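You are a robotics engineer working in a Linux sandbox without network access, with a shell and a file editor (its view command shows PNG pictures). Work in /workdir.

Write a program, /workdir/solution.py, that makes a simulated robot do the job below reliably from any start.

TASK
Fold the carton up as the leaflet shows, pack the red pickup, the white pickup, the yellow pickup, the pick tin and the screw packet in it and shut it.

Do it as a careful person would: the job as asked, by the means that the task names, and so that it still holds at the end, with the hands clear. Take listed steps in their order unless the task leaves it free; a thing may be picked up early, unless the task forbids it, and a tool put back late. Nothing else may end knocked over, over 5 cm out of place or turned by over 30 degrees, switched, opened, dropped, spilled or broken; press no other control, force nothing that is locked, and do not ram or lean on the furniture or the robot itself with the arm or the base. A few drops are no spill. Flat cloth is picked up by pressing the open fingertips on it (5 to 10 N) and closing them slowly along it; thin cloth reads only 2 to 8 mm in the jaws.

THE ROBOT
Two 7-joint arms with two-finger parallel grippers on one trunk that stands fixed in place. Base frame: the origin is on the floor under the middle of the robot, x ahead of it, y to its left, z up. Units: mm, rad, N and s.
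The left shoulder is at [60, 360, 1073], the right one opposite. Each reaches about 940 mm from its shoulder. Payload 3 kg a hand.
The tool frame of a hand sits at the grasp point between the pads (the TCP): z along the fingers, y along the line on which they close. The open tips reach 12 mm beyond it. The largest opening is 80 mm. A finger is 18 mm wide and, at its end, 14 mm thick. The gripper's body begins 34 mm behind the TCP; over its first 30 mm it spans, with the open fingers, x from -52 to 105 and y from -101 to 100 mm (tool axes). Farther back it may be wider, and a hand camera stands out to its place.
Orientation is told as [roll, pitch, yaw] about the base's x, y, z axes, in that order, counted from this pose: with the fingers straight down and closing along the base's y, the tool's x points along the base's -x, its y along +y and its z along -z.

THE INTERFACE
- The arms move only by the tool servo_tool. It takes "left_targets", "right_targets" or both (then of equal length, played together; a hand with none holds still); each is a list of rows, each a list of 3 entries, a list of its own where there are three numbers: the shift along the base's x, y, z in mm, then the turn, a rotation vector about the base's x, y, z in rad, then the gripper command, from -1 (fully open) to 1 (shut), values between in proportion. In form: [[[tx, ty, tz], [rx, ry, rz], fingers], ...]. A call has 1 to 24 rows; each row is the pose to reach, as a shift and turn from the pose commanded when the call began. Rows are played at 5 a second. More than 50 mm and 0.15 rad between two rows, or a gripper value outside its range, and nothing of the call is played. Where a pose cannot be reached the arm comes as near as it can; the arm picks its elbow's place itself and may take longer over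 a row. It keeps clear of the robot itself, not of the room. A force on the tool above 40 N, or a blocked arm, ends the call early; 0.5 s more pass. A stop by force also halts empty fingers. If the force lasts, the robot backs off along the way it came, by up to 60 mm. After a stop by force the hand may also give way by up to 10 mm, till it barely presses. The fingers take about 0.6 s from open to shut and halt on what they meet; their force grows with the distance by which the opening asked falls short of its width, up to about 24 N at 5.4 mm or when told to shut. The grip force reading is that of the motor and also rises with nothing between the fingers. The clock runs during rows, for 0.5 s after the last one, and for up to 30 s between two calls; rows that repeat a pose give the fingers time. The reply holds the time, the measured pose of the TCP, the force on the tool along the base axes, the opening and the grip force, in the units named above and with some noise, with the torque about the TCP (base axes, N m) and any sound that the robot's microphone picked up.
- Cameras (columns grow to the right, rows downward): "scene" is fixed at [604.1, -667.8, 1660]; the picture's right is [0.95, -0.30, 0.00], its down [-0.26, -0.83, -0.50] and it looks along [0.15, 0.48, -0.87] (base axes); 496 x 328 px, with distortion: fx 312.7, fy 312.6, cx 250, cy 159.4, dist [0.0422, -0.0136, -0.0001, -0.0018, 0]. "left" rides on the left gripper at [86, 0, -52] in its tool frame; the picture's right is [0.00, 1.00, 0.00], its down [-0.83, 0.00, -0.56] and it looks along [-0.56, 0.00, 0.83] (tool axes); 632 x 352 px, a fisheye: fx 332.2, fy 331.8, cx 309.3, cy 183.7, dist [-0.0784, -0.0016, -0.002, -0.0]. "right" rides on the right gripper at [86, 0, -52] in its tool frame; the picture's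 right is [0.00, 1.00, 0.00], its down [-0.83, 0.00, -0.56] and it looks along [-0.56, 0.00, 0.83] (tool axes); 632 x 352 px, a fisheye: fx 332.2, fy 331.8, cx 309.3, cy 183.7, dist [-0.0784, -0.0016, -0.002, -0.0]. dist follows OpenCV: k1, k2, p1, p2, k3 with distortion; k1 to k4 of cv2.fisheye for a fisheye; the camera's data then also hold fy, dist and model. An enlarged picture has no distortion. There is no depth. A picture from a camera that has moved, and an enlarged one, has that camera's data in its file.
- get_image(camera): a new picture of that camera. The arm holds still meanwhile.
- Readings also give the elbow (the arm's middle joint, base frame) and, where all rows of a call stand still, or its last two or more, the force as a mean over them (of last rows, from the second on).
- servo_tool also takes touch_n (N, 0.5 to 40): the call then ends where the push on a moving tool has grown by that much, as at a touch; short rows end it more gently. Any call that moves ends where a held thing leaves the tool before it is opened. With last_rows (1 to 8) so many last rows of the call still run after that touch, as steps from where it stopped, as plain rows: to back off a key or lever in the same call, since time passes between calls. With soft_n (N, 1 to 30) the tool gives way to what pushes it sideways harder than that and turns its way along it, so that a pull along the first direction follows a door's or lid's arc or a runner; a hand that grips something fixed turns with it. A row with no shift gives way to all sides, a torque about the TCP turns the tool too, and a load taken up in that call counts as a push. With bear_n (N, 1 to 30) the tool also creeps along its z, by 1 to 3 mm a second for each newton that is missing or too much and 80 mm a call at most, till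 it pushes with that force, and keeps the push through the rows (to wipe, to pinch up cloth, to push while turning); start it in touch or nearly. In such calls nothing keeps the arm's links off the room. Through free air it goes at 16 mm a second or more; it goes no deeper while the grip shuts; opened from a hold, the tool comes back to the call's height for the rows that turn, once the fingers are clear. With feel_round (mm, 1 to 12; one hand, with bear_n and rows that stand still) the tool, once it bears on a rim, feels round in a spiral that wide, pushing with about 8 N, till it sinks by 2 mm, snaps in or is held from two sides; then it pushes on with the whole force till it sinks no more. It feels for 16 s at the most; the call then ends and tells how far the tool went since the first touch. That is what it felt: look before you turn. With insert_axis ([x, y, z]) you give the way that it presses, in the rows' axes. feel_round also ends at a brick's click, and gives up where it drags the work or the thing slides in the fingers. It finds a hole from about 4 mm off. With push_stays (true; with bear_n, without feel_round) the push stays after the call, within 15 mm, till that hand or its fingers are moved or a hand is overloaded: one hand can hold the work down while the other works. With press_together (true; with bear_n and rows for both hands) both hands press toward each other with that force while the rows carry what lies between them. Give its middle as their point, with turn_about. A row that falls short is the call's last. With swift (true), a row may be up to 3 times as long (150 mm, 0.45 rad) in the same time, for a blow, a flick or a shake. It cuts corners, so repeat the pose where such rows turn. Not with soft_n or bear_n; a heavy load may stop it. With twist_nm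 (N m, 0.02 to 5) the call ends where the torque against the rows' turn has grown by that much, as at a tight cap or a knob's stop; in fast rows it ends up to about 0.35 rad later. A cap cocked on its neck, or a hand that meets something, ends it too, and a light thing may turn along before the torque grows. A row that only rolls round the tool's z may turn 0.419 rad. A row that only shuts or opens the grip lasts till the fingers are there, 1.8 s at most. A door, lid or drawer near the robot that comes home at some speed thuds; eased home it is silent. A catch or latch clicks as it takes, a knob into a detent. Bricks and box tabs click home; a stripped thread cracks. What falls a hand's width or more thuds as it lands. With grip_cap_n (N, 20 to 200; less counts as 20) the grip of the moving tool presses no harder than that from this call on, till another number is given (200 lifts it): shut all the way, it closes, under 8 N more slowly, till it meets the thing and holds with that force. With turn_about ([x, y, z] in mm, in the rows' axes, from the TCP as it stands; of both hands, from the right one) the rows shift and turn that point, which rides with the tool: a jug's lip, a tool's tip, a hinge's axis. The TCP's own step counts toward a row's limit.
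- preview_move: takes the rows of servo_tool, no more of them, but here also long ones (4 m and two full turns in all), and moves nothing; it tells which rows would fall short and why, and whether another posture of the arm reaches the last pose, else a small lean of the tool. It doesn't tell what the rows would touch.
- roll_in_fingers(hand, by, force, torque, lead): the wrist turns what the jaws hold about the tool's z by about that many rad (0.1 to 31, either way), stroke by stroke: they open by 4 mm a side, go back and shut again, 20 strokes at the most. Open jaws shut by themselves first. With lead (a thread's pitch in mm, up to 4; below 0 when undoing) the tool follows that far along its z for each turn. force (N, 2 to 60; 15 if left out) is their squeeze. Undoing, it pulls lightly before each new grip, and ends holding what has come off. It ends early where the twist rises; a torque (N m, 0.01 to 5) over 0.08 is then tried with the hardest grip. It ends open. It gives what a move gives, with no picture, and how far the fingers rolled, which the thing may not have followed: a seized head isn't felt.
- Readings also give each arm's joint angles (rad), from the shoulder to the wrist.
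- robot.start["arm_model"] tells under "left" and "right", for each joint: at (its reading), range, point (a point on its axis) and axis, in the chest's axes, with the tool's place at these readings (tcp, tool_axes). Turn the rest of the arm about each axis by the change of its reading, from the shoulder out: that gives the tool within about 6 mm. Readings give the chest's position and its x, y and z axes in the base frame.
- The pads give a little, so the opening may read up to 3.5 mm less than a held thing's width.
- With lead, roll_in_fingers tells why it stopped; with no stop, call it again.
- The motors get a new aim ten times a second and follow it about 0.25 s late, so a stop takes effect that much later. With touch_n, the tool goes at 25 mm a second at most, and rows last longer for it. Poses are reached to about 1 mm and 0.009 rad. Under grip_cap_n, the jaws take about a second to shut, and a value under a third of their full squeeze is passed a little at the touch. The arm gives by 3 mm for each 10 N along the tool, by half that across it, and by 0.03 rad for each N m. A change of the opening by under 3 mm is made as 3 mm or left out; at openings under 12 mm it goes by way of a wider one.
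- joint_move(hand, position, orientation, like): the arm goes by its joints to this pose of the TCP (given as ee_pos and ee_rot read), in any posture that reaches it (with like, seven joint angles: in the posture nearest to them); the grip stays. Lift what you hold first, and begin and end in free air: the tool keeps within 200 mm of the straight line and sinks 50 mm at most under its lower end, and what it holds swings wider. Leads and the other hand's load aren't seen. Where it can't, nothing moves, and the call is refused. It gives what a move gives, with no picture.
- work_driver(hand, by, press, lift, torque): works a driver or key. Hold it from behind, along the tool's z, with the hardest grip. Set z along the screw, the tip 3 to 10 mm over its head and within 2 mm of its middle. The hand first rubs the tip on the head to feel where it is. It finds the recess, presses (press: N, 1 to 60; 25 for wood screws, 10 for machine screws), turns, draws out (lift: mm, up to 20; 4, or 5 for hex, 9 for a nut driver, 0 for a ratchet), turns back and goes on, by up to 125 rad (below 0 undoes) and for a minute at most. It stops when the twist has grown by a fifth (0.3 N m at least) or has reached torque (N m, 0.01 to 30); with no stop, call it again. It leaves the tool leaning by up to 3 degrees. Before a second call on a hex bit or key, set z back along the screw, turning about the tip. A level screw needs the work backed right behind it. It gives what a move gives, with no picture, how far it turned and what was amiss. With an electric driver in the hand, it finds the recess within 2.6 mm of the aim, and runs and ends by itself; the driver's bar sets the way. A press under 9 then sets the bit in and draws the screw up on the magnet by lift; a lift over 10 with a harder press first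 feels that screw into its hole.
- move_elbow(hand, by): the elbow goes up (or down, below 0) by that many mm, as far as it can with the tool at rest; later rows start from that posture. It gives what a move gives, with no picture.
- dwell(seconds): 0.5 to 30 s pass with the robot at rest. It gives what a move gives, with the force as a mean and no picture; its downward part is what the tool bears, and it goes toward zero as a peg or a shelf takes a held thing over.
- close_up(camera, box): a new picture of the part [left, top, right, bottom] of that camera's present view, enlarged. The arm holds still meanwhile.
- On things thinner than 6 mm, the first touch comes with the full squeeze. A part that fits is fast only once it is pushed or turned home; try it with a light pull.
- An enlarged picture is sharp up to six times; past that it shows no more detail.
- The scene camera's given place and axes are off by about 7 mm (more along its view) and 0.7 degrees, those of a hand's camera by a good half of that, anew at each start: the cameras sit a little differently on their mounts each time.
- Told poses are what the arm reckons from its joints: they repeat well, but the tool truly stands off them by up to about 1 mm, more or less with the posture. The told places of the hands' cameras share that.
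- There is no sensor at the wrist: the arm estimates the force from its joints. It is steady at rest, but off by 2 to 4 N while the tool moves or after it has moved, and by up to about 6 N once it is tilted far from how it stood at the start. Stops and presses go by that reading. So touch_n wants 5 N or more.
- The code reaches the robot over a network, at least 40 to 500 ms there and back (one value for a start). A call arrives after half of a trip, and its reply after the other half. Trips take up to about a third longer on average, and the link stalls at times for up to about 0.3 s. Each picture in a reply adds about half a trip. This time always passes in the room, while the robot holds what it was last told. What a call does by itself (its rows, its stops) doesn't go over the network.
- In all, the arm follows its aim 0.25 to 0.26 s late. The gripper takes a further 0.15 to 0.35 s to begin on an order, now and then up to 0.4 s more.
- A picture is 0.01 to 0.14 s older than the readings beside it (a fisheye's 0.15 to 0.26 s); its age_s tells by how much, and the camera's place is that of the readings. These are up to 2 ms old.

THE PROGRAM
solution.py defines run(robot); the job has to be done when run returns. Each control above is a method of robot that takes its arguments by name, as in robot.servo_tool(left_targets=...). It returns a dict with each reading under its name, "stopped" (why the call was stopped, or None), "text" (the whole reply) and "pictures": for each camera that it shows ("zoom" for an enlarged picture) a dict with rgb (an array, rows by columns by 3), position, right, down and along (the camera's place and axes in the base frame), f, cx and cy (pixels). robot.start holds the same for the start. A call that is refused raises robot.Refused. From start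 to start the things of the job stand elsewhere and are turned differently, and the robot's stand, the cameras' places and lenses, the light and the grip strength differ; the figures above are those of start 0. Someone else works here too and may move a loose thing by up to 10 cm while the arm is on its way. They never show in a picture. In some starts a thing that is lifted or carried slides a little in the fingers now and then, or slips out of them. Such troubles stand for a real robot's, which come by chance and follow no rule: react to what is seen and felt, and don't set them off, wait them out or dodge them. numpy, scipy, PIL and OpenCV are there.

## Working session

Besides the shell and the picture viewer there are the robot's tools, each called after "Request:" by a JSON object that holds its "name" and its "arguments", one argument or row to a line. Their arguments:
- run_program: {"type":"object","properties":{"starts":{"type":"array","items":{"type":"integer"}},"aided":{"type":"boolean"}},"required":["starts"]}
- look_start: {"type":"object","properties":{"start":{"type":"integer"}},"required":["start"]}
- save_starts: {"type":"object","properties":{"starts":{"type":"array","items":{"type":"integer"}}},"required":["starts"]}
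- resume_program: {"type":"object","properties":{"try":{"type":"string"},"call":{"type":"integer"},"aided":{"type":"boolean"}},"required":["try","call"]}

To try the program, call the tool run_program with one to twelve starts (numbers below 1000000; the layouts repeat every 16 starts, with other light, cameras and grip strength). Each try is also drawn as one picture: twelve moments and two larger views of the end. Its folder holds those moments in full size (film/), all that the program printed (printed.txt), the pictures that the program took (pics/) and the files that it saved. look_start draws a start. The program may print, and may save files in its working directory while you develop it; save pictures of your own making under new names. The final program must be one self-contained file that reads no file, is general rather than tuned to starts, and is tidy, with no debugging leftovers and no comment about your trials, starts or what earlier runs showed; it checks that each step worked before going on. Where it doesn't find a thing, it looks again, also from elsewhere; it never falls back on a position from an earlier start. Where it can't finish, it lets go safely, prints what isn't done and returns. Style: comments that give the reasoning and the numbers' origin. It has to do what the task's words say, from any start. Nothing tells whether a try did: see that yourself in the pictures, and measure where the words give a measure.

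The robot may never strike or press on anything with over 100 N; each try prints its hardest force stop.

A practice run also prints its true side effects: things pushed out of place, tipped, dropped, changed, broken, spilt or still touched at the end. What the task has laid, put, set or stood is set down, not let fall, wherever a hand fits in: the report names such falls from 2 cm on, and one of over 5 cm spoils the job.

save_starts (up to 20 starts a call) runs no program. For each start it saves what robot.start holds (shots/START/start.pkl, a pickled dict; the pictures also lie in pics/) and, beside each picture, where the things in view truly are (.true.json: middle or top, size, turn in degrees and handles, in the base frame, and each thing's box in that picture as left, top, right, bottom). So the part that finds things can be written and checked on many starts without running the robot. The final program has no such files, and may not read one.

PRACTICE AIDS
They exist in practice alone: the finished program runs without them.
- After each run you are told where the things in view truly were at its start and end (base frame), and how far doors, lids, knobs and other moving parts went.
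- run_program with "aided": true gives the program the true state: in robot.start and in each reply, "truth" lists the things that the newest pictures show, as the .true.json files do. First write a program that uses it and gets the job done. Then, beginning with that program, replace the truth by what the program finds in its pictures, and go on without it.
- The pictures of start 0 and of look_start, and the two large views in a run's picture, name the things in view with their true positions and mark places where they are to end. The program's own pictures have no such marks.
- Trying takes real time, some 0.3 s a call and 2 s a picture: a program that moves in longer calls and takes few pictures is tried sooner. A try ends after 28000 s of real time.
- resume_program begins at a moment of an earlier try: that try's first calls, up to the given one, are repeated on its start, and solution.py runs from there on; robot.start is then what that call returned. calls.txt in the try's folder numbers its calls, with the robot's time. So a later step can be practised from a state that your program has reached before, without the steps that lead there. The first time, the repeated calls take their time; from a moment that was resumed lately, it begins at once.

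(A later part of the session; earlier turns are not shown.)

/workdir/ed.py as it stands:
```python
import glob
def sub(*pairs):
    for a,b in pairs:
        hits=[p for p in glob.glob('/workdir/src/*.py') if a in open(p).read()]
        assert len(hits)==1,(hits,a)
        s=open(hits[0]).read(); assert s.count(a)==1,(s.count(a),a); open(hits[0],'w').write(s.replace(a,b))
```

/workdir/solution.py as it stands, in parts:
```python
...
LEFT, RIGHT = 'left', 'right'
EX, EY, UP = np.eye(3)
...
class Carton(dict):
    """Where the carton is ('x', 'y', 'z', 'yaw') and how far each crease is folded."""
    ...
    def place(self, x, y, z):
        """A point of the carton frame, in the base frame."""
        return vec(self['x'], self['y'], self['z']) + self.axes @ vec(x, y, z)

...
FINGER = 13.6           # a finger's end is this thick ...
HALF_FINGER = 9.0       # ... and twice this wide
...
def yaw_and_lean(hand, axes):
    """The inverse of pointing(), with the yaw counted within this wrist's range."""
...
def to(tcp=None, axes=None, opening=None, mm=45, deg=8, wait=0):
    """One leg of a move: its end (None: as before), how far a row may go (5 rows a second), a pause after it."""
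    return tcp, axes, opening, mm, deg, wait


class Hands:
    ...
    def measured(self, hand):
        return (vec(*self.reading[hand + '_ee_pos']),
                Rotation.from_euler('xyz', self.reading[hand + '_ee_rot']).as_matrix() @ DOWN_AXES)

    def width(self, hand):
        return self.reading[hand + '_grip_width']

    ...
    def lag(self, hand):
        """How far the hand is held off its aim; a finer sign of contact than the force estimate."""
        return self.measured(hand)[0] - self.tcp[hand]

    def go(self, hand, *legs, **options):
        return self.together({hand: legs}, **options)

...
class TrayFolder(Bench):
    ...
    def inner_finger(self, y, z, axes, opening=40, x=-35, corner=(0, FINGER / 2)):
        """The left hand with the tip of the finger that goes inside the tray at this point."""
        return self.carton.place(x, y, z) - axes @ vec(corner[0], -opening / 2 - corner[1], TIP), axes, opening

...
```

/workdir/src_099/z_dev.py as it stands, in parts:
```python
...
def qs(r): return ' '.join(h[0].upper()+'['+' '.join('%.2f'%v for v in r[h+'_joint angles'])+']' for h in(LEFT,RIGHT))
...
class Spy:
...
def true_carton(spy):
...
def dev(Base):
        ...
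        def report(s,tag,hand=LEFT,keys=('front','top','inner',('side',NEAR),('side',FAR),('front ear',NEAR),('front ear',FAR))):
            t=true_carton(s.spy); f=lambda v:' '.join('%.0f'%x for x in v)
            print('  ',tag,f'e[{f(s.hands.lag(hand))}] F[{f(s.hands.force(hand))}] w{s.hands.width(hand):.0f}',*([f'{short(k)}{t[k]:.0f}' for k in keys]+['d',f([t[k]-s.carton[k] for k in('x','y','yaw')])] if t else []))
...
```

Request:
{"name": "run_program", "arguments": {
  "starts": [51,35,36],
  "aided": true
}}

```text
start 51: the program ran to its end; ended at 429 s after 205 calls; force stops 0; side effects: none; picture: runs/100_start51/film.png
truly, at the start (base frame, mm): carton middle [742.0, -175.0, 741.0], turned 173.0 degrees; red pickup middle [619.0, 231.0, 758.0], turned 77.0 degrees; carton inside top [742.0, -177.0, 743.0], turned 173.0 degrees; white pickup middle [677.0, 221.0, 758.0], turned 68.0 degrees; yellow pickup middle [734.0, 211.0, 758.0], turned 75.0 degrees; pick tin middle [791.0, 145.0, 757.0], turned 83.0 degrees; screw packet middle [815.0, 221.0, 757.0], turned 67.0 degrees; carton right side middle [632.0, -161.0, 741.0], turned to 0.0 degrees (shut 90.0, open 0.0); carton right back ear middle [618.0, -271.0, 741.0], turned to 0.0 degrees (shut 90.0, open 0.0); carton back wall middle [728.0, -285.0, 741.0], turned to -0.0 degrees (shut 90.0, open 0.0); carton right front ear middle [646.0, -49.0, 741.0], turned to -0.0 degrees (shut 90.0, open 0.0); packing board middle [722.0, 209.0, 744.0], turned 73.0 degrees; grey t-shirt middle [715.0, 456.0, 781.0], its own corners (two of the hem, then the upper outer ends) [[579.0, 500.0, 742.0], [715.0, 474.0, 741.0], [629.0, 379.0, 743.0], [645.0, 534.0, 741.0]], the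 middle of its top edge [854.0, 447.0, 749.0], 13% lying open; carton front wall middle [756.0, -64.0, 741.0], turned to -0.0 degrees (shut 90.0, open 0.0); carton right lid wing middle [614.0, -381.0, 741.0], turned to 0.0 degrees (shut 90.0, open 0.0); carton wall top middle [760.0, -37.0, 741.0], turned to -0.0 degrees (shut 90.0, open 0.0)
truly, at the end (base frame, mm): carton middle [589.0, -221.0, 742.0], turned 179.0 degrees; red pickup middle [619.0, 231.0, 758.0], turned 77.0 degrees; carton inside top [589.0, -222.0, 743.0], turned 179.0 degrees; white pickup middle [677.0, 221.0, 758.0], turned 68.0 degrees; pick tin middle [791.0, 145.0, 757.0], turned 83.0 degrees; screw packet middle [815.0, 221.0, 757.0], turned 67.0 degrees; carton wall top middle [590.0, -137.0, 790.0], turned to 91.5 degrees (shut 90.0, open 0.0); carton front wall middle [590.0, -134.0, 766.0], turned to 89.4 degrees (shut 90.0, open 0.0); carton inner wall middle [590.0, -141.0, 766.0], turned to 87.6 degrees (shut 90.0, open 0.0); carton right front ear middle [533.0, -137.0, 766.0], turned to 89.6 degrees (shut 90.0, open 0.0); carton left back ear middle [648.0, -309.0, 766.0], turned to 81.1 degrees (shut 90.0, open 0.0); carton back wall middle [588.0, -332.0, 742.0], turned to -0.0 degrees (shut 90.0, open 0.0); carton right back ear middle [529.0, -306.0, 766.0], turned to 83.5 degrees (shut 90.0, open 0.0); carton right side middle [503.0, -220.0, 766.0], turned to 89.4 degrees (shut 90.0, open 0.0); carton left side middle [676.0, -222.0, 766.0], turned to 89.4 degrees (shut 90.0, open 0.0); carton lid middle [587.0, -438.0, 741.0], turned to 0.0 degrees (shut 90.0, open 0.0)
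truly, parts that move: carton right side turns from 90 (shut) to 0 (open) degrees: 0 at the start, 0 to 138.8 on the way, 89.4 at the end; carton right back ear turns from 90 (shut) to 0 (open) degrees: 0 at the start, -5.5 to 134.9 on the way, 83.5 at the end; carton back wall turns from 90 (shut) to 0 (open) degrees: -0 at the start, -0.3 to 2.6 on the way, -0 at the end; carton right front ear turns from 90 (shut) to 0 (open) degrees: -0 at the start, -5.3 to 129.4 on the way, 89.6 at the end; carton front wall turns from 90 (shut) to 0 (open) degrees: -0 at the start, -0.8 to 93.9 on the way, 89.4 at the end; carton right lid wing turns from 90 (shut) to 0 (open) degrees: 0 at the start, 0 to 0 on the way, 0 at the end; carton wall top turns from 90 (shut) to 0 (open) degrees: -0 at the start, -0.6 to 98.9 on the way, 91.5 at the end; carton lid turns from 90 (shut) to 0 (open) degrees: 0 at the start, 0 to 3.1 on the way, 0 at the end
22 -0.0 err -0.6 -1.8 -0.0 BEn82/84 Sn77/76 Sf84/82
  see141 r q0.88 591 -222 -0.1 err -0.5 -1.8 -0.1 BEf-3/-4 Sn77/76 Sf84/82
  see148 r q0.94 591 -222 -0.2 err -1.5 -2.4 -0.2 BEf80/82 Sn78/76 Sf78/76
== stand_sides call 148 t302
  see151 r q0.96 590 -222 -0.1 err -1.6 -2.3 -0.1 Sn78/76 Sf77/76
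== fold_front call 155 t318
  see161 l q0.94 591 -220 -0.5 err -0.1 -0.3 -0.5 FR0/-0 TO-2/-0 IN-1/0 Sn80/79 Sf85/82
  see167 l q0.85 590 -221 -0.6 err -0.6 -0.8 -0.6 FR1/-0 TO-3/-0 IN-2/0 Sn80/79 Sf85/82
  see174 l q0.85 590 -220 -0.8 err -1.0 -0.2 -0.8 FR21/24 TO5/1 IN1/1 Sn79/77 Sf82/79
   curl e[-0 1 -0] F[1 4 -1] w40 FR94 TO11 IN9 Sn77 Sf77 FEn105 FEf108 d 1 0 1
   49 e[-1 -3 8] F[-0 -4 13] w39 FR86 TO74 IN13 Sn77 Sf85 FEn102 FEf100 d 1 0 1
   wound 181 ['right'] L[0.62 0.87 0.21 1.53 -0.34 0.51 -0.57] R[-1.18 0.59 1.13 2.30 -0.76 0.52 -1.07]
   pivot e[0 -0 2] F[0 -1 4] w40 FR90 TO78 IN10 Sn87 Sf86 FEn104 FEf101 d 0 -3 1
   43 e[0 -1 7] F[-3 3 14] w39 FR91 TO83 IN13 Sn89 Sf89 FEn104 FEf102 d 0 -3 1
   35 e[0 -1 3] F[0 -1 5] w40 FR91 TO98 IN21 Sn91 Sf91 FEn92 FEf92 d 0 -3 1
   28 e[-0 -2 4] F[2 -2 6] w33 FR91 TO99 IN31 Sn91 Sf91 FEn91 FEf91 d 0 0 1
   STOP stopped in row 3 (left hand): the held thing left the tool; the commanded pose is now the measured one
   22 e[0 -0 3] F[-3 -1 7] w27 FR90 TO99 IN46 Sn91 Sf91 FEn90 FEf90 d 0 1 1
   shut e[1 -1 4] F[-0 -2 7] w21 FR89 TO92 IN68 Sn89 Sf90 FEn90 FEf90 d 0 4 -0
   rock -7 e[1 -0 3] F[-1 1 8] w13 FR90 TO70 IN103 Sn88 Sf88 FEn91 FEf91 d 0 1 -0
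   rock 5 e[1 1 3] F[-3 1 9] w9 FR90 TO70 IN110 Sn88 Sf88 FEn90 FEf90 d 0 0 -0
   press 9 e[1 -0 11] F[-7 6 24] w9 FR90 TO71 IN109 Sn88 Sf88 FEn90 FEf90 d 0 0 -0
   press 12 e[2 -0 12] F[-3 7 25] w9 FR90 TO78 IN103 Sn89 Sf89 FEn90 FEf90 d 0 -1 -0
   NOTE heard: click, click
   press 15 e[2 -1 12] F[-6 2 24] w9 FR90 TO80 IN101 Sn89 Sf89 FEn90 FEf90 d 1 -1 -0
   press 17 e[3 -1 13] F[-2 5 24] w9 FR90 TO80 IN101 Sn89 Sf89 FEn90 FEf90 d 0 -1 -0
   press more e[3 -2 16] F[-5 6 28] w13 FR91 TO89 IN90 Sn89 Sf89 FEn90 FEf90 d 0 -2 -0
  see201 l q0.92 588 -219 -0.7 err -1.2 0.7 0.3 FR78/89
   seat e[3 -3 15] F[0 -0 24] w0 FR90 TO91 IN88 Sn89 Sf89 FEn90 FEf90 d 1 -2 -0
== end call 205 t429
------------------------------------------------------------------------------------------------------------------------------------------------------------------------------------------------------------------------------------------------------------------------------------------------------------

start 35: the program ran to its end; ended at 484 s after 204 calls; force stops 0; side effects: none; picture: runs/100_start35/film.png
truly, at the start (base frame, mm): carton middle [742.0, -175.0, 741.0], turned 173.0 degrees; red pickup middle [619.0, 231.0, 758.0], turned 77.0 degrees; carton inside top [742.0, -176.0, 743.0], turned 173.0 degrees; white pickup middle [677.0, 221.0, 758.0], turned 68.0 degrees; yellow pickup middle [734.0, 211.0, 758.0], turned 75.0 degrees; pick tin middle [791.0, 145.0, 757.0], turned 83.0 degrees; screw packet middle [815.0, 222.0, 757.0], turned 67.0 degrees; carton right side middle [632.0, -160.0, 741.0], turned to 0.0 degrees (shut 90.0, open 0.0); carton right back ear middle [618.0, -270.0, 741.0], turned to 0.0 degrees (shut 90.0, open 0.0); grey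 t-shirt middle [715.0, 456.0, 781.0], its own corners (two of the hem, then the upper outer ends) [[579.0, 500.0, 742.0], [715.0, 474.0, 741.0], [629.0, 379.0, 743.0], [645.0, 535.0, 741.0]], the middle of its top edge [854.0, 447.0, 749.0], 13% lying open; carton right front ear middle [646.0, -49.0, 741.0], turned to -0.0 degrees (shut 90.0, open 0.0); carton right lid wing middle [614.0, -380.0, 741.0], turned to 0.0 degrees (shut 90.0, open 0.0); carton back wall middle [728.0, -285.0, 741.0], turned to -0.0 degrees (shut 90.0, open 0.0); carton lid middle [715.0, -390.0, 741.0], turned to 0.0 degrees (shut 90.0, open 0.0); carton front wall middle [756.0, -64.0, 741.0], turned to -0.0 degrees (shut 90.0, open 0.0); carton wall top middle [760.0, -36.0, 741.0], turned to -0.0 degrees (shut 90.0, open 0.0)
truly, at the end (base frame, mm): carton middle [592.0, -220.0, 742.0], turned 179.0 degrees; red pickup middle [619.0, 231.0, 758.0], turned 77.0 degrees; carton inside top [591.0, -222.0, 743.0], turned 179.0 degrees; white pickup middle [677.0, 221.0, 758.0], turned 68.0 degrees; pick tin middle [791.0, 145.0, 757.0], turned 83.0 degrees; screw packet middle [815.0, 222.0, 757.0], turned 67.0 degrees; carton wall top middle [593.0, -137.0, 790.0], turned to 91.8 degrees (shut 90.0, open 0.0); carton inner wall middle [593.0, -140.0, 766.0], turned to 87.4 degrees (shut 90.0, open 0.0); carton front wall middle [593.0, -133.0, 766.0], turned to 89.4 degrees (shut 90.0, open 0.0); carton right front ear middle [535.0, -136.0, 766.0], turned to 89.6 degrees (shut 90.0, open 0.0); carton left front ear middle [650.0, -138.0, 766.0], turned to 89.6 degrees (shut 90.0, open 0.0); carton left back ear middle [650.0, -308.0, 766.0], turned to 82.7 degrees (shut 90.0,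 open 0.0); carton back wall middle [590.0, -331.0, 742.0], turned to -0.1 degrees (shut 90.0, open 0.0); carton right back ear middle [530.0, -308.0, 766.0], turned to 78.1 degrees (shut 90.0, open 0.0); carton right side middle [505.0, -219.0, 766.0], turned to 89.4 degrees (shut 90.0, open 0.0); carton left side middle [678.0, -221.0, 766.0], turned to 89.4 degrees (shut 90.0, open 0.0)
truly, parts that move: carton right side turns from 90 (shut) to 0 (open) degrees: 0 at the start, 0 to 141.3 on the way, 89.4 at the end; carton right back ear turns from 90 (shut) to 0 (open) degrees: 0 at the start, -9.1 to 136.4 on the way, 78.1 at the end; carton right front ear turns from 90 (shut) to 0 (open) degrees: -0 at the start, -9 to 122.7 on the way, 89.6 at the end; carton right lid wing turns from 90 (shut) to 0 (open) degrees: 0 at the start, 0 to 0 on the way, -0 at the end; carton back wall turns from 90 (shut) to 0 (open) degrees: -0 at the start, -0.5 to 1.5 on the way, -0.1 at the end; carton lid turns from 90 (shut) to 0 (open) degrees: 0 at the start, -0.2 to 2.1 on the way, 0.1 at the end; carton front wall turns from 90 (shut) to 0 (open) degrees: -0 at the start, -0.9 to 93.8 on the way, 89.4 at the end; carton wall top turns from 90 (shut) to 0 (open) degrees: -0 at the start, -0.7 to 98.6 on the way, 91.8 at the end
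123 r q0.95 596 -167 -2.0 err 1.1 -1.2 -0.0 BEn-1/-1 Sn74/73 Sf77/75
  see130 r q0.97 596 -168 -2.1 err 1.0 -1.6 -0.1 BEn77/79 Sn73/72 Sf77/75
  see133 r q0.94 596 -168 -2.2 err 1.2 -1.6 -0.2 BEf-3/-3 Sn73/72 Sf77/75
  see140 r q0.99 596 -168 -2.2 err 0.9 -2.0 -0.2 BEf83/84 Sn74/72 Sf77/76
== stand_sides call 140 t320
  see143 r q0.99 596 -168 -2.2 err 0.7 -2.0 -0.2 Sn75/72 Sf77/75
== fold_front call 147 t339
  see153 l q0.91 596 -167 -2.4 err 1.1 -0.7 -0.4 FR1/-0 TO-2/-1 IN-2/1 Sn81/81 Sf84/82
  see162 l q0.94 594 -220 -0.7 err 1.2 -0.8 -0.7 FR1/0 TO-3/-1 IN-2/1 Sn82/81 Sf84/82
  see168 l q0.84 594 -220 -0.8 err 0.7 -0.8 -0.8 FR1/0 TO-3/-1 IN-2/1 Sn82/81 Sf83/82
  see175 l q0.81 594 -220 -1.1 err -0.1 -0.2 -0.1 FR24/25 TO4/1 IN-1/1 Sn80/78 Sf82/81
   curl e[0 1 -1] F[2 7 -1] w40 FR94 TO12 IN10 Sn76 Sf79 FEn106 FEf110 d 0 0 0
   49 e[-0 -3 7] F[0 -1 12] w40 FR84 TO79 IN12 Sn86 Sf86 FEn97 FEf95 d 0 0 0
   wound 182 ['right'] L[0.61 0.89 0.23 1.51 -0.35 0.52 -0.58] R[-1.16 0.60 1.12 2.29 -0.76 0.52 -1.06]
   pivot e[1 -1 1] F[3 -0 4] w40 FR89 TO83 IN8 Sn88 Sf88 FEn95 FEf95 d -1 -2 1
   43 e[1 -0 2] F[2 0 4] w40 FR90 TO96 IN10 Sn90 Sf90 FEn93 FEf93 d -2 -2 1
   35 e[0 -1 3] F[2 2 7] w40 FR91 TO98 IN21 Sn90 Sf91 FEn91 FEf92 d -2 -2 1
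   28 e[0 -2 3] F[2 1 6] w33 FR90 TO99 IN32 Sn90 Sf91 FEn90 FEf91 d -2 1 1
   STOP stopped in row 3 (left hand): the held thing left the tool; the commanded pose is now the measured one
   22 e[1 -1 1] F[1 0 2] w28 FR90 TO98 IN47 Sn90 Sf91 FEn90 FEf90 d -3 1 0
   shut e[1 -0 4] F[0 0 8] w9 FR90 TO73 IN107 Sn88 Sf88 FEn90 FEf90 d -3 -1 0
   press 9 e[1 -1 13] F[-1 4 22] w9 FR90 TO73 IN107 Sn88 Sf88 FEn90 FEf90 d -2 -1 0
   press 12 e[2 -1 15] F[-0 5 26] w9 FR90 TO75 IN105 Sn89 Sf89 FEn90 FEf90 d -2 -1 0
   press 15 e[2 -1 15] F[-6 7 27] w9 FR90 TO79 IN102 Sn89 Sf89 FEn90 FEf90 d -2 -2 0
   NOTE heard: click, click
   press 17 e[3 -2 16] F[-4 6 28] w9 FR90 TO80 IN101 Sn89 Sf89 FEn90 FEf90 d -2 -2 0
   press more e[2 -2 17] F[-4 6 29] w13 FR91 TO89 IN90 Sn89 Sf89 FEn90 FEf90 d -2 -2 0
  see200 l q0.95 591 -220 -1.0 err 0.5 -0.1 0.0 FR79/89
   seat e[2 -3 15] F[-2 2 22] w0 FR90 TO92 IN88 Sn89 Sf89 FEn90 FEf90 d 1 0 -0
== end call 204 t484
------------------------------------------------------------------------------------------------------------------------------------------------------------------------------------------------------------------------------------------------------------------------------------------------------------

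start 36: the program ran to its end; ended at 469 s after 210 calls; force stops 0; side effects: none; picture: runs/100_start36/film.png
truly, at the start (base frame, mm): carton middle [731.0, -166.0, 741.0], turned -164.0 degrees; red pickup middle [822.0, 235.0, 758.0], turned -70.0 degrees; carton inside top [732.0, -167.0, 743.0], turned -164.0 degrees; white pickup middle [768.0, 212.0, 758.0], turned -79.0 degrees; yellow pickup middle [714.0, 188.0, 758.0], turned -72.0 degrees; pick tin middle [630.0, 213.0, 757.0], turned -64.0 degrees; screw packet middle [652.0, 136.0, 757.0], turned -80.0 degrees; grey t-shirt middle [715.0, 456.0, 781.0], its own corners (two of the hem, then the upper outer ends) [[579.0, 500.0, 742.0], [715.0, 474.0, 741.0], [629.0, 379.0, 743.0], [645.0, 535.0, 741.0]], the middle of its top edge [854.0, 447.0, 749.0], 13% lying open; packing board middle [723.0, 197.0, 744.0], turned -74.0 degrees; carton right side middle [625.0, -197.0, 741.0], turned to 0.0 degrees (shut 90.0, open 0.0); carton right front ear middle [593.0, -89.0, 741.0], turned to -0.0 degrees (shut 90.0, open 0.0); carton right back ear middle [656.0, -303.0, 741.0], turned to 0.0 degrees (shut 90.0, open 0.0); carton front wall middle [700.0, -59.0, 741.0], turned to -0.0 degrees (shut 90.0, open 0.0); carton wall top middle [692.0, -32.0, 741.0], turned to -0.0 degrees (shut 90.0, open 0.0); carton inner wall middle [684.0, -6.0, 741.0], turned to 0.0 degrees (shut 90.0, open 0.0); carton back wall middle [763.0, -272.0, 741.0], turned to -0.0 degrees (shut 90.0, open 0.0)
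truly, at the end (base frame, mm): carton middle [591.0, -222.0, 741.0], turned 180.0 degrees; red pickup middle [822.0, 235.0, 758.0], turned -70.0 degrees; carton inside top [591.0, -223.0, 743.0], turned 180.0 degrees; yellow pickup middle [714.0, 188.0, 758.0], turned -72.0 degrees; pick tin middle [630.0, 213.0, 757.0], turned -64.0 degrees; screw packet middle [652.0, 136.0, 757.0], turned -80.0 degrees; carton wall top middle [591.0, -138.0, 790.0], turned to 91.9 degrees (shut 90.0, open 0.0); carton inner wall middle [591.0, -142.0, 766.0], turned to 87.2 degrees (shut 90.0, open 0.0); carton front wall middle [591.0, -135.0, 766.0], turned to 89.4 degrees (shut 90.0, open 0.0); carton right front ear middle [534.0, -138.0, 766.0], turned to 89.6 degrees (shut 90.0, open 0.0); carton left back ear middle [651.0, -309.0, 766.0], turned to 81.0 degrees (shut 90.0, open 0.0); carton back wall middle [591.0, -333.0, 741.0], turned to -0.0 degrees (shut 90.0, open 0.0); carton right back ear middle [532.0, -307.0, 766.0], turned to 84.9 degrees (shut 90.0, open 0.0); carton right side middle [504.0, -221.0, 766.0], turned to 89.5 degrees (shut 90.0, open 0.0); carton left side middle [678.0, -222.0, 766.0], turned to 89.5 degrees (shut 90.0, open 0.0); carton lid middle [591.0, -439.0, 741.0], turned to 0.0 degrees (shut 90.0, open 0.0)
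truly, parts that move: carton right side turns from 90 (shut) to 0 (open) degrees: 0 at the start, 0 to 140.5 on the way, 89.5 at the end; carton right front ear turns from 90 (shut) to 0 (open) degrees: -0 at the start, -7.6 to 125.9 on the way, 89.6 at the end; carton right back ear turns from 90 (shut) to 0 (open) degrees: 0 at the start, -7.7 to 125.4 on the way, 84.9 at the end; carton front wall turns from 90 (shut) to 0 (open) degrees: -0 at the start, -1.5 to 94 on the way, 89.4 at the end; carton wall top turns from 90 (shut) to 0 (open) degrees: -0 at the start, -0.6 to 98.9 on the way, 91.9 at the end; carton inner wall turns from 90 (shut) to 0 (open) degrees: 0 at the start, 0 to 106.5 on the way, 87.2 at the end; carton back wall turns from 90 (shut) to 0 (open) degrees: -0 at the start, -0.5 to 1.2 on the way, -0 at the end; carton left back ear turns from 90 (shut) to 0 (open) degrees: 0 at the start, -16.1 to 123.6 on the way, 81 at the end
.88 593 -222 0.4 err 0.2 -2.0 0.4 BEn85/86 Sn79/77 Sf85/82
  see146 r q0.91 593 -222 0.3 err 0.3 -1.8 0.3 BEf-2/-4 Sn80/77 Sf84/82
  see153 r q0.93 593 -221 0.2 err -0.3 -1.3 0.2 BEf79/82 Sn81/77 Sf78/76
== stand_sides call 153 t335
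  see156 r q0.92 593 -221 0.2 err -0.3 -1.1 0.2 Sn81/77 Sf78/76
== fold_front call 160 t353
  see166 l q0.94 594 -222 0.2 err 0.9 -2.0 0.2 FR1/-0 TO-3/-0 IN-2/1 Sn81/80 Sf84/82
  see172 l q0.82 594 -222 0.0 err 0.5 -1.7 0.0 FR2/-0 TO-3/-0 IN-3/1 Sn82/80 Sf84/82
  see179 l q0.79 593 -221 -0.3 err 0.2 -1.3 -0.3 FR29/32 TO4/1 IN2/1 Sn81/78 Sf82/80
   curl e[0 1 -0] F[-2 5 0] w40 FR94 TO12 IN10 Sn78 Sf78 FEn107 FEf109 d -0 1 0
   49 e[-0 -4 7] F[-3 -1 8] w40 FR86 TO75 IN14 Sn78 Sf85 FEn100 FEf98 d -0 1 0
   wound 186 ['right'] L[0.63 0.89 0.21 1.51 -0.34 0.52 -0.56] R[-1.16 0.59 1.12 2.29 -0.75 0.52 -1.08]
   pivot e[1 -1 1] F[-1 -1 -0] w40 FR89 TO80 IN9 Sn87 Sf87 FEn99 FEf98 d -1 -1 0
   43 e[1 -1 6] F[-3 3 9] w40 FR91 TO83 IN15 Sn89 Sf89 FEn100 FEf99 d -1 -1 0
   35 e[1 -2 3] F[-3 2 5] w40 FR91 TO99 IN20 Sn91 Sf91 FEn92 FEf92 d -1 -1 0
   28 e[1 -1 4] F[-2 3 5] w33 FR91 TO99 IN29 Sn91 Sf91 FEn91 FEf92 d -1 2 0
   STOP stopped in row 3 (left hand): the held thing left the tool; the commanded pose is now the measured one
   22 e[0 -1 3] F[-4 2 4] w28 FR90 TO99 IN45 Sn91 Sf91 FEn90 FEf90 d -2 1 0
   shut e[0 -2 4] F[-3 -2 4] w20 FR89 TO89 IN74 Sn89 Sf89 FEn90 FEf90 d -3 2 -1
   rock -7 e[1 -2 4] F[-0 1 4] w12 FR90 TO69 IN104 Sn88 Sf88 FEn91 FEf91 d -2 0 -1
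   rock 5 e[1 -1 4] F[-1 0 3] w9 FR90 TO74 IN106 Sn88 Sf88 FEn90 FEf90 d -2 -1 -1
   press 9 e[1 -1 12] F[-6 4 19] w9 FR90 TO74 IN106 Sn88 Sf88 FEn90 FEf90 d -2 -1 -1
   press 12 e[2 -1 14] F[-7 5 22] w9 FR90 TO78 IN102 Sn89 Sf89 FEn90 FEf90 d -2 -2 -1
   NOTE heard: click, click
   press 15 e[2 -2 14] F[-6 5 23] w9 FR90 TO80 IN101 Sn89 Sf89 FEn90 FEf90 d -1 -2 0
   press 17 e[3 -2 15] F[-4 5 23] w9 FR90 TO80 IN100 Sn89 Sf89 FEn90 FEf90 d -1 -2 0
   press more e[2 -3 16] F[-8 5 26] w13 FR91 TO89 IN90 Sn89 Sf89 FEn90 FEf90 d -0 -2 0
  see206 l q0.90 591 -223 0.3 err -0.4 -0.6 0.3 FR78/89
   seat e[2 -3 15] F[-3 0 22] w0 FR90 TO92 IN87 Sn90 Sf90 FEn90 FEf90 d 0 1 -0
== end call 210 t469
------------------------------------------------------------------------------------------------------------------------------------------------------------------------------------------------------------------------------------------------------------------------------------------------------------
```

```bash
cd /workdir && cat src/[a-x]_*.py src/z_dev.py > solution.py && cat >> solution.py <<'F'
def run(robot):
    j=dev(Try)(robot); H=j.hands
    robot=j.spy
    r=robot.get_image(camera='left'); robot.get_image(camera='scene'); robot.get_image(camera='right')
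    t=true_carton(j.spy); j.carton=t
    print(robot.start['text'][:900])
    print({k:round(v,1) for k,v in t.items()})
    tcp,axes=H.measured(LEFT)
    print('tcp in carton', t.axes.T@(tcp-t.place(0,0,0)), yaw_and_lean(LEFT,t.axes.T@axes), H.width(LEFT))
    tcp,axes=H.measured(RIGHT)
    print('right tcp in carton', t.axes.T@(tcp-t.place(0,0,0)), yaw_and_lean(RIGHT,t.axes.T@axes), H.width(RIGHT))
    print(qs(H.reading))
    for k in range(6):
        try: H.go(LEFT,to(H.tcp[LEFT]-UP*2,mm=2))
        except Trouble as e: print(e); break
        j.report(k)
    robot.get_image(camera='left'); robot.get_image(camera='right')
    print('-'*300)
F
```

```text
(no output)
```

Request:
{"name": "resume_program", "arguments": {
  "try": "099_start51",
  "call": 186,
  "aided": true
}}

```text
start 51: the program ran to its end; ended at 394 s after 11 calls; force stops 1, the hardest at 40 N; side effects: px box front is still touched; px box inner is still touched; picture: runs/101_start51/film.png
truly, at the start (base frame, mm): carton middle [742.0, -175.0, 741.0], turned 173.0 degrees; red pickup middle [619.0, 231.0, 758.0], turned 77.0 degrees; carton inside top [742.0, -177.0, 743.0], turned 173.0 degrees; white pickup middle [677.0, 221.0, 758.0], turned 68.0 degrees; yellow pickup middle [734.0, 211.0, 758.0], turned 75.0 degrees; pick tin middle [791.0, 145.0, 757.0], turned 83.0 degrees; screw packet middle [815.0, 221.0, 757.0], turned 67.0 degrees; carton right side middle [632.0, -161.0, 741.0], turned to 0.0 degrees (shut 90.0, open 0.0); carton right back ear middle [618.0, -271.0, 741.0], turned to 0.0 degrees (shut 90.0, open 0.0); carton back wall middle [728.0, -285.0, 741.0], turned to -0.0 degrees (shut 90.0, open 0.0); carton right front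 ear middle [646.0, -49.0, 741.0], turned to -0.0 degrees (shut 90.0, open 0.0); packing board middle [722.0, 209.0, 744.0], turned 73.0 degrees; grey t-shirt middle [715.0, 456.0, 781.0], its own corners (two of the hem, then the upper outer ends) [[579.0, 500.0, 742.0], [715.0, 474.0, 741.0], [629.0, 379.0, 743.0], [645.0, 534.0, 741.0]], the middle of its top edge [854.0, 447.0, 749.0], 13% lying open; carton front wall middle [756.0, -64.0, 741.0], turned to -0.0 degrees (shut 90.0, open 0.0); carton right lid wing middle [614.0, -381.0, 741.0], turned to 0.0 degrees (shut 90.0, open 0.0); carton wall top middle [760.0, -37.0, 741.0], turned to -0.0 degrees (shut 90.0, open 0.0)
truly, at the end (base frame, mm): carton middle [593.0, -226.0, 741.0], turned 179.0 degrees; red pickup middle [619.0, 231.0, 758.0], turned 77.0 degrees; carton inside top [593.0, -227.0, 743.0], turned 179.0 degrees; white pickup middle [677.0, 221.0, 758.0], turned 68.0 degrees; yellow pickup middle [734.0, 211.0, 758.0], turned 75.0 degrees; pick tin middle [791.0, 145.0, 757.0], turned 83.0 degrees; screw packet middle [815.0, 221.0, 757.0], turned 67.0 degrees; carton wall top middle [594.0, -143.0, 790.0], turned to 93.0 degrees (shut 90.0, open 0.0); carton right front ear middle [538.0, -145.0, 765.0], turned to 96.7 degrees (shut 90.0, open 0.0); carton inner wall middle [594.0, -168.0, 779.0], turned to 23.2 degrees (shut 90.0, open 0.0); carton front wall middle [595.0, -139.0, 766.0], turned to 90.5 degrees (shut 90.0, open 0.0); carton right side middle [507.0, -224.0, 766.0], turned to 91.6 degrees (shut 90.0, open 0.0); carton left back ear middle [651.0, -314.0, 766.0], turned to 81.2 degrees (shut 90.0, open 0.0); carton left side middle [680.0, -227.0, 766.0], turned to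 89.6 degrees (shut 90.0, open 0.0); carton right back ear middle [533.0, -311.0, 765.0], turned to 83.7 degrees (shut 90.0, open 0.0); carton back wall middle [591.0, -337.0, 741.0], turned to 0.0 degrees (shut 90.0, open 0.0)
truly, parts that move: carton right side turns from 90 (shut) to 0 (open) degrees: 0 at the start, 0 to 138.4 on the way, 91.6 at the end; carton right back ear turns from 90 (shut) to 0 (open) degrees: 0 at the start, -4.7 to 135.1 on the way, 83.7 at the end; carton back wall turns from 90 (shut) to 0 (open) degrees: -0 at the start, -0.7 to 3.4 on the way, 0 at the end; carton right front ear turns from 90 (shut) to 0 (open) degrees: -0 at the start, -4.6 to 128 on the way, 96.7 at the end; carton front wall turns from 90 (shut) to 0 (open) degrees: -0 at the start, -1.3 to 94 on the way, 90.5 at the end; carton right lid wing turns from 90 (shut) to 0 (open) degrees: 0 at the start, 0 to 0 on the way, 0 at the end; carton wall top turns from 90 (shut) to 0 (open) degrees: -0 at the start, -0.6 to 93.1 on the way, 93 at the end; carton lid turns from 90 (shut) to 0 (open) degrees: 0 at the start, 0 to 3.2 on the way, -0 at the end
   STOP stopped in row 3 (left hand): the force on the tool passed its limit at 40 N (the readings are from after the 
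clock: 388.6
left_ee_pos: [561.6, -151.3, 800.5]
left_ee_rot: [-0.033, -0.091, -0.015]
left_contact_force: [2.5, -0.4, 1.9]
left_wrist_torque: [-0.15, 0.04, -0.14]
left_grip_width: 28.9
left_grasp_force: 2.3
left_joint angles: [0.883, 0.836, -0.098, 1.562, 0.049, 0.661, 0.768]
left_elbow: [249.9, 141.1, 1223.8]
right_ee_pos: [609.0, -339.9, 890.1]
right_ee_rot: [-0.177, -0.15, 1.58]
right_contact_force: [0.3, -0.2, -0.7]
right_wrist_torque: [-0.02, -0.2, -0.05]
right_grip_width: 0.0
right_grasp_force: 20.4
right_joint angles: [-1.159, 0.581, 1.117, 2.302, -0.747, 0.513, -1.073]
right_elbow: [209.2, -516.8, 1317.0]
left joints allow a turn about the tool's z of: [4.887, -1.745]
chest position: [0.0, 0.2, 1073.0]
chest axes: [[1.0, 0.0, -0.0001], [0.0, 1.0, -0.0001], [0.0001, 0.0001, 1.0]]
stops so far: 1, the hardest at 40 N
stopped in row 3 (left hand): the force on the tool passed its l
{'front': 90.5, 'top': 88.2, 'inner': 12.3, 'back': 0.0, 'lid': 0.0, 'flap': 0.0, ('side', -1): 90.7, ('front ear', -1): 101.9, ('back ear', -1): 83.7, ('wing', -1): 0.0, ('side', 1): 90.3, ('front ear', 1): 90.0, ('back ear', 1): 81.2, ('wing', 1): 0.0, 'x': 593.0, 'y': -225.0, 'z': 740, 'yaw': -1.0}
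tcp in carton [-32.68145998  73.14076957  60.5       ] [ 0.05446648 -5.21665036  1.88057976] 28.9
right tcp in carton [  18.00284462 -114.60326167  150.1       ] [90.76331641 -9.9488771  -8.77245156] 0.0
L[0.88 0.84 -0.10 1.56 0.05 0.66 0.77] R[-1.16 0.58 1.12 2.30 -0.75 0.51 -1.07]
   wound 4 ['right'] L[0.89 0.84 -0.10 1.56 0.04 0.66 0.77] R[-1.16 0.58 1.12 2.30 -0.75 0.51 -1.07]
   0 e[0 0 2] F[2 0 5] w29 FR90 TO89 IN12 Sn91 Sf90 FEn102 FEf90 d 0 0 0
   1 e[0 0 2] F[1 2 6] w29 FR90 TO93 IN13 Sn92 Sf90 FEn99 FEf90 d 0 0 0
   2 e[0 0 3] F[-0 3 10] w28 FR90 TO93 IN14 Sn92 Sf90 FEn99 FEf90 d 0 -1 0
   3 e[0 0 4] F[-1 4 12] w28 FR90 TO93 IN16 Sn92 Sf90 FEn98 FEf90 d 0 -1 0
   4 e[0 0 5] F[-2 2 14] w28 FR90 TO93 IN19 Sn92 Sf90 FEn98 FEf90 d 0 -1 0
   5 e[0 -0 6] F[-2 4 16] w29 FR90 TO93 IN22 Sn92 Sf90 FEn97 FEf90 d 0 -1 0
------------------------------------------------------------------------------------------------------------------------------------------------------------------------------------------------------------------------------------------------------------------------------------------------------------
```

```bash
cd /workdir && cat > ex.sh <<'G'
#!/bin/bash
# ex.sh < body : resume experiment, hand standing at the pivot's end
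cd /workdir; cat src/[a-x]_*.py src/z_dev.py > solution.py; cat >> solution.py <<'F'
def run(robot):
    j=dev(Try)(robot); H=j.hands; j.stage='x'
    j.spy.get_image(camera='left'); j.spy.get_image(camera='scene')
    t=true_carton(j.spy); j.carton=Carton(t)
    tcp,axes=H.measured(LEFT); j.carton['yaw']=yaw_and_lean(LEFT,axes)[0]
    d=tcp-j.inner_finger(43,52,j.axes(0,-8,0),x=-42,corner=(HALF_FINGER,FINGER))[0]
    j.carton['x']+=d[0]; j.carton['y']+=d[1]; H.tcp[LEFT]=tcp-UP*d[2]; H.opening[LEFT]=40; print(d)
    j.report('start')
    def step(y,z,o=40,wait=0,x=-33,lean=0,mm=3):
        H.go(LEFT,to(*j.inner_finger(y,z,j.axes(0,-5,lean),o,x=x),mm=mm,wait=wait)); j.report(f'{y},{z},{o}')
    try:
F
sed 's/^/        /' >> solution.py
cat >> solution.py <<'F'
    except Trouble as e: print(e)
    print('-'*300)
F
G
chmod +x ex.sh; ./ex.sh <<'F'
step(49,43); step(49,35,wait=2); step(51,28,33)
step(49,43); step(49,52); step(49,60); step(49,68); step(49,76); step(49,68); step(49,60); step(49,52); step(49,43); step(49,35); step(51,28,33); step(55,22,28)
F
```

```text
(no output)
```

Request:
{"name": "resume_program", "arguments": {
  "try": "099_start51",
  "call": 182,
  "aided": true
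}}

```text
start 51: the program ran to its end; ended at 402 s after 17 calls; force stops 1, the hardest at 43 N; side effects: px box inner is still touched; picture: runs/102_start51/film.png
truly, at the start (base frame, mm): carton middle [742.0, -175.0, 741.0], turned 173.0 degrees; red pickup middle [619.0, 231.0, 758.0], turned 77.0 degrees; carton inside top [742.0, -177.0, 743.0], turned 173.0 degrees; white pickup middle [677.0, 221.0, 758.0], turned 68.0 degrees; yellow pickup middle [734.0, 211.0, 758.0], turned 75.0 degrees; pick tin middle [791.0, 145.0, 757.0], turned 83.0 degrees; screw packet middle [815.0, 221.0, 757.0], turned 67.0 degrees; carton right side middle [632.0, -161.0, 741.0], turned to 0.0 degrees (shut 90.0, open 0.0); carton right back ear middle [618.0, -271.0, 741.0], turned to 0.0 degrees (shut 90.0, open 0.0); carton back wall middle [728.0, -285.0, 741.0], turned to -0.0 degrees (shut 90.0, open 0.0); carton right front ear middle [646.0, -49.0, 741.0], turned to -0.0 degrees (shut 90.0, open 0.0); packing board middle [722.0, 209.0, 744.0], turned 73.0 degrees; grey t-shirt middle [715.0, 456.0, 781.0], its own corners (two of the hem, then the upper outer ends) [[579.0, 500.0, 742.0], [715.0, 474.0, 741.0], [629.0, 379.0, 743.0], [645.0, 534.0, 741.0]], the middle of its top edge [854.0, 447.0, 749.0], 13% lying open; carton front wall middle [756.0, -64.0, 741.0], turned to -0.0 degrees (shut 90.0, open 0.0); carton right lid wing middle [614.0, -381.0, 741.0], turned to 0.0 degrees (shut 90.0, open 0.0); carton wall top middle [760.0, -37.0, 741.0], turned to -0.0 degrees (shut 90.0, open 0.0)
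truly, at the end (base frame, mm): carton middle [592.0, -238.0, 742.0], turned -180.0 degrees; red pickup middle [619.0, 231.0, 758.0], turned 77.0 degrees; carton inside top [592.0, -239.0, 743.0], turned -180.0 degrees; white pickup middle [677.0, 221.0, 758.0], turned 68.0 degrees; yellow pickup middle [734.0, 211.0, 758.0], turned 75.0 degrees; pick tin middle [791.0, 145.0, 757.0], turned 83.0 degrees; screw packet middle [815.0, 221.0, 757.0], turned 67.0 degrees; carton wall top middle [591.0, -148.0, 791.0], turned to 77.5 degrees (shut 90.0, open 0.0); carton inner wall middle [591.0, -174.0, 787.0], turned to 33.5 degrees (shut 90.0, open 0.0); carton right front ear middle [534.0, -156.0, 766.0], turned to 93.2 degrees (shut 90.0, open 0.0); carton front wall middle [591.0, -148.0, 766.0], turned to 82.0 degrees (shut 90.0, open 0.0); carton left front ear middle [650.0, -154.0, 767.0], turned to 89.3 degrees (shut 90.0, open 0.0); carton right side middle [505.0, -238.0, 766.0], turned to 89.0 degrees (shut 90.0, open 0.0); carton left back ear middle [652.0, -325.0, 767.0], turned to 81.0 degrees (shut 90.0, open 0.0); carton right back ear middle [532.0, -324.0, 766.0], turned to 83.5 degrees (shut 90.0, open 0.0); carton back wall middle [592.0, -349.0, 742.0], turned to -0.0 degrees (shut 90.0, open 0.0)
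truly, parts that move: carton right side turns from 90 (shut) to 0 (open) degrees: 0 at the start, 0 to 138.4 on the way, 89 at the end; carton right back ear turns from 90 (shut) to 0 (open) degrees: 0 at the start, -4.7 to 135.1 on the way, 83.5 at the end; carton back wall turns from 90 (shut) to 0 (open) degrees: -0 at the start, -0.7 to 3.4 on the way, -0 at the end; carton right front ear turns from 90 (shut) to 0 (open) degrees: -0 at the start, -4.6 to 128 on the way, 93.2 at the end; carton front wall turns from 90 (shut) to 0 (open) degrees: -0 at the start, -1.3 to 94 on the way, 82 at the end; carton right lid wing turns from 90 (shut) to 0 (open) degrees: 0 at the start, 0 to 0 on the way, 0 at the end; carton wall top turns from 90 (shut) to 0 (open) degrees: -0 at the start, -0.6 to 91.2 on the way, 77.5 at the end; carton lid turns from 90 (shut) to 0 (open) degrees: 0 at the start, 0 to 3.2 on the way, -0 at the end
[0.63817105 1.40782898 2.67006443]
   start e[0 0 3] F[-0 -1 4] w40 FR91 TO74 IN11 Sn86 Sf0 FEn109 FEf106 d -1 -1 1
   wound 3 ['right'] L[0.89 0.83 -0.11 1.57 0.04 0.69 0.78] R[-1.16 0.58 1.11 2.30 -0.75 0.51 -1.07]
   49,43,40 e[0 -0 7] F[-3 2 14] w39 FR91 TO82 IN12 Sn89 Sf89 FEn108 FEf107 d -1 -1 1
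   49,35,40 e[0 -0 13] F[-4 5 21] w39 FR91 TO85 IN15 Sn91 Sf91 FEn108 FEf107 d -1 -1 1
   51,28,33 e[1 -2 18] F[-6 8 30] w31 FR91 TO86 IN17 Sn92 Sf92 FEn106 FEf105 d 0 -0 1
   49,43,40 e[0 -0 4] F[1 -3 6] w41 FR90 TO87 IN16 Sn92 Sf89 FEn105 FEf90 d -1 1 1
   49,52,40 e[-1 2 1] F[-2 0 2] w40 FR88 TO82 IN11 Sn88 Sf88 FEn94 FEf90 d -2 1 1
   49,60,40 e[-1 2 0] F[1 1 -0] w40 FR88 TO74 IN10 Sn86 Sf88 FEn93 FEf89 d -2 1 1
   49,68,40 e[-0 2 0] F[-1 -2 1] w40 FR83 TO68 IN9 Sn84 Sf88 FEn88 FEf88 d -2 -5 2
   49,76,40 e[-1 2 1] F[-0 0 -1] w40 FR76 TO64 IN8 Sn80 Sf88 FEn86 FEf87 d -1 -14 2
   49,68,40 e[-1 1 1] F[-1 -0 4] w40 FR73 TO74 IN11 Sn82 Sf88 FEn86 FEf86 d -1 -14 2
   49,60,40 e[-1 -0 4] F[-1 -2 8] w41 FR72 TO77 IN15 Sn84 Sf88 FEn88 FEf87 d -1 -14 2
   49,52,40 e[-1 -1 4] F[0 -3 7] w41 FR71 TO86 IN16 Sn87 Sf88 FEn88 FEf88 d -1 -14 2
   49,43,40 e[-1 -1 8] F[-2 -1 15] w40 FR71 TO91 IN18 Sn90 Sf88 FEn89 FEf89 d -1 -13 2
   49,35,40 e[-1 -2 15] F[-6 5 28] w40 FR72 TO86 IN25 Sn90 Sf88 FEn89 FEf89 d -1 -13 2
   51,28,33 e[-1 -3 20] F[-8 3 34] w33 FR74 TO72 IN45 Sn90 Sf90 FEn91 FEf91 d -1 -12 2
   STOP stopped in row 3 (left hand): the force on the tool passed its limit at 43 N (the readings are from after the 
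stopped in row 3 (left hand): the force on the tool passed its limit at 43 N
------------------------------------------------------------------------------------------------------------------------------------------------------------------------------------------------------------------------------------------------------------------------------------------------------------
```

```bash
cd /workdir && ./ex.sh <<'F'
step(49,43); step(49,35,wait=2)
step(49,43); step(49,50); step(49,56,wait=1); step(49,43); step(49,35,wait=2); step(51,28,33); step(55,22,28); step(55,14,28)
F
```

```text
(no output)
```

Request:
{"name": "resume_program", "arguments": {
  "try": "099_start51",
  "call": 182,
  "aided": true
}}

```text
start 51: the program ran to its end; ended at 399 s after 12 calls; force stops 0; side effects: px box front is still touched; px box inner is still touched; picture: runs/103_start51/film.png
truly, at the start (base frame, mm): carton middle [742.0, -175.0, 741.0], turned 173.0 degrees; red pickup middle [619.0, 231.0, 758.0], turned 77.0 degrees; carton inside top [742.0, -177.0, 743.0], turned 173.0 degrees; white pickup middle [677.0, 221.0, 758.0], turned 68.0 degrees; yellow pickup middle [734.0, 211.0, 758.0], turned 75.0 degrees; pick tin middle [791.0, 145.0, 757.0], turned 83.0 degrees; screw packet middle [815.0, 221.0, 757.0], turned 67.0 degrees; carton right side middle [632.0, -161.0, 741.0], turned to 0.0 degrees (shut 90.0, open 0.0); carton right back ear middle [618.0, -271.0, 741.0], turned to 0.0 degrees (shut 90.0, open 0.0); carton back wall middle [728.0, -285.0, 741.0], turned to -0.0 degrees (shut 90.0, open 0.0); carton right front ear middle [646.0, -49.0, 741.0], turned to -0.0 degrees (shut 90.0, open 0.0); packing board middle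 [722.0, 209.0, 744.0], turned 73.0 degrees; grey t-shirt middle [715.0, 456.0, 781.0], its own corners (two of the hem, then the upper outer ends) [[579.0, 500.0, 742.0], [715.0, 474.0, 741.0], [629.0, 379.0, 743.0], [645.0, 534.0, 741.0]], the middle of its top edge [854.0, 447.0, 749.0], 13% lying open; carton front wall middle [756.0, -64.0, 741.0], turned to -0.0 degrees (shut 90.0, open 0.0); carton right lid wing middle [614.0, -381.0, 741.0], turned to 0.0 degrees (shut 90.0, open 0.0); carton wall top middle [760.0, -37.0, 741.0], turned to -0.0 degrees (shut 90.0, open 0.0)
truly, at the end (base frame, mm): carton middle [591.0, -219.0, 741.0], turned 180.0 degrees; red pickup middle [619.0, 231.0, 758.0], turned 77.0 degrees; carton inside top [591.0, -221.0, 743.0], turned 180.0 degrees; white pickup middle [677.0, 221.0, 758.0], turned 68.0 degrees; yellow pickup middle [734.0, 211.0, 758.0], turned 75.0 degrees; pick tin middle [791.0, 145.0, 757.0], turned 83.0 degrees; screw packet middle [815.0, 221.0, 757.0], turned 67.0 degrees; carton right front ear middle [534.0, -136.0, 766.0], turned to 90.0 degrees (shut 90.0, open 0.0); carton inner wall middle [591.0, -151.0, 768.0], turned to 53.3 degrees (shut 90.0, open 0.0); carton front wall middle [591.0, -133.0, 766.0], turned to 90.5 degrees (shut 90.0, open 0.0); carton wall top middle [591.0, -137.0, 790.0], turned to 98.1 degrees (shut 90.0, open 0.0); carton right side middle [505.0, -219.0, 766.0], turned to 90.6 degrees (shut 90.0, open 0.0); carton left back ear middle [650.0, -307.0, 766.0], turned to 81.1 degrees (shut 90.0, open 0.0); carton left side middle [677.0, -220.0, 766.0], turned to 90.0 degrees (shut 90.0, open 0.0); carton back wall middle [590.0, -331.0, 742.0], turned to 0.0 degrees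 (shut 90.0, open 0.0); carton right back ear middle [532.0, -305.0, 766.0], turned to 83.6 degrees (shut 90.0, open 0.0)
truly, parts that move: carton right side turns from 90 (shut) to 0 (open) degrees: 0 at the start, 0 to 91.6 on the way, 90.6 at the end; carton right back ear turns from 90 (shut) to 0 (open) degrees: 0 at the start, 0 to 83.8 on the way, 83.6 at the end; carton back wall turns from 90 (shut) to 0 (open) degrees: -0 at the start, -0 to -0 on the way, 0 at the end; carton right front ear turns from 90 (shut) to 0 (open) degrees: -0 at the start, -0 to 109.3 on the way, 90 at the end; carton front wall turns from 90 (shut) to 0 (open) degrees: -0 at the start, -0 to 91.3 on the way, 90.5 at the end; carton right lid wing turns from 90 (shut) to 0 (open) degrees: 0 at the start, 0 to 0 on the way, 0 at the end; carton wall top turns from 90 (shut) to 0 (open) degrees: -0 at the start, -0 to 98.6 on the way, 98.1 at the end; carton inner wall turns from 90 (shut) to 0 (open) degrees: 11.3 at the start, 6.6 to 53.3 on the way, 53.3 at the end
[0.63817105 1.40782898 2.67006443]
   start e[0 0 3] F[-0 -1 4] w40 FR91 TO74 IN11 Sn86 Sf86 FEn109 FEf106 d -1 -1 1
   wound 3 ['right'] L[0.89 0.83 -0.11 1.57 0.04 0.69 0.78] R[-1.16 0.58 1.11 2.30 -0.75 0.51 -1.07]
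   49,43,40 e[0 -0 7] F[-3 2 14] w39 FR91 TO82 IN12 Sn89 Sf89 FEn108 FEf107 d -1 -1 1
   49,35,40 e[0 -0 13] F[-3 6 21] w39 FR91 TO85 IN15 Sn91 Sf91 FEn108 FEf107 d -1 -1 1
   49,43,40 e[0 0 5] F[2 0 9] w40 FR91 TO88 IN12 Sn92 Sf91 FEn108 FEf106 d -1 -1 1
   49,50,40 e[-0 1 2] F[2 -0 2] w40 FR90 TO86 IN7 Sn89 Sf89 FEn100 FEf90 d -1 -1 1
   49,56,40 e[-1 1 1] F[1 -0 2] w40 FR89 TO79 IN7 Sn87 Sf89 FEn96 FEf90 d -1 -1 1
   49,43,40 e[-1 1 3] F[-1 -1 5] w40 FR90 TO96 IN10 Sn90 Sf90 FEn94 FEf90 d -1 -1 1
   49,35,40 e[-0 1 4] F[0 0 7] w40 FR91 TO98 IN20 Sn91 Sf90 FEn91 FEf90 d -1 -1 1
   51,28,33 e[-0 -0 4] F[0 -2 7] w33 FR90 TO99 IN32 Sn91 Sf90 FEn90 FEf90 d -2 1 1
   55,22,28 e[-0 0 3] F[-0 0 7] w27 FR90 TO98 IN46 Sn91 Sf90 FEn90 FEf90 d -2 2 1
   55,14,28 e[0 1 3] F[-2 1 8] w27 FR90 TO98 IN53 Sn91 Sf90 FEn90 FEf90 d -2 4 1
------------------------------------------------------------------------------------------------------------------------------------------------------------------------------------------------------------------------------------------------------------------------------------------------------------
```

```bash
cd /workdir && python3 - <<'F'
from ed import sub
sub(('''        for y, z, opening, wait in ((49, 43, 40, 0), (49, 35, 40, 2), (51, 28, 33, 0), (55, 22, 28, 0)):
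            self.hands.go(LEFT, to(*self.inner_finger(y, z, axes, opening, x=-33), mm=3, wait=wait))
            self.report(z)
        self.hands.go(LEFT, to(*self.inner_finger(55, 14, axes, 28, x=-33), mm=3))
''','''
        def plough(y, z, opening=40, wait=0):
            self.hands.go(LEFT, to(*self.inner_finger(y, z, axes, opening, x=-33), mm=3, wait=wait))
            self.report(z)

        # Raising the wall has pushed the ears in, and the inner wall can jam on their edges: the hand then lags by
        # over 8 mm instead of 3. The press leaves the sides upright, so that a short lift lets the ears spring back.
        for lift in (0, 56, 58, 60):
            if lift:
                plough(49, lift, wait=1)
            plough(49, 43)
            plough(49, 35, wait=2)
            if self.hands.lag(LEFT)[2] < 6:
                break
        for y, z, opening in ((51, 28, 33), (55, 22, 28), (55, 14, 28)):
            plough(y, z, opening)
'''))
F
./mk Try "fold_front end" "globals().update(FROM=('100_start51','fold_front',190,dict(x=593,y=-226,front=50,top=74,inner=20)))"; sed -n '/def tuck_inner/,/LATCHED/p' solution.py
```

```text
    def tuck_inner(self):
        """Plough the inner wall down, pinch it to the front wall and press its tabs into their slots."""
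        axes, clicks = self.axes(0, -5, 0), self.hands.clicks

        def plough(y, z, opening=40, wait=0):
            self.hands.go(LEFT, to(*self.inner_finger(y, z, axes, opening, x=-33), mm=3, wait=wait))
            self.report(z)

        # Raising the wall has pushed the ears in, and the inner wall can jam on their edges: the hand then lags by
        # over 8 mm instead of 3. The press leaves the sides upright, so that a short lift lets the ears spring back.
        for lift in (0, 56, 58, 60):
            if lift:
                plough(49, lift, wait=1)
            plough(49, 43)
            plough(49, 35, wait=2)
            if self.hands.lag(LEFT)[2] < 6:
                break
        for y, z, opening in ((51, 28, 33), (55, 22, 28), (55, 14, 28)):
            plough(y, z, opening)
        self.carton.update(LATCHED)
```

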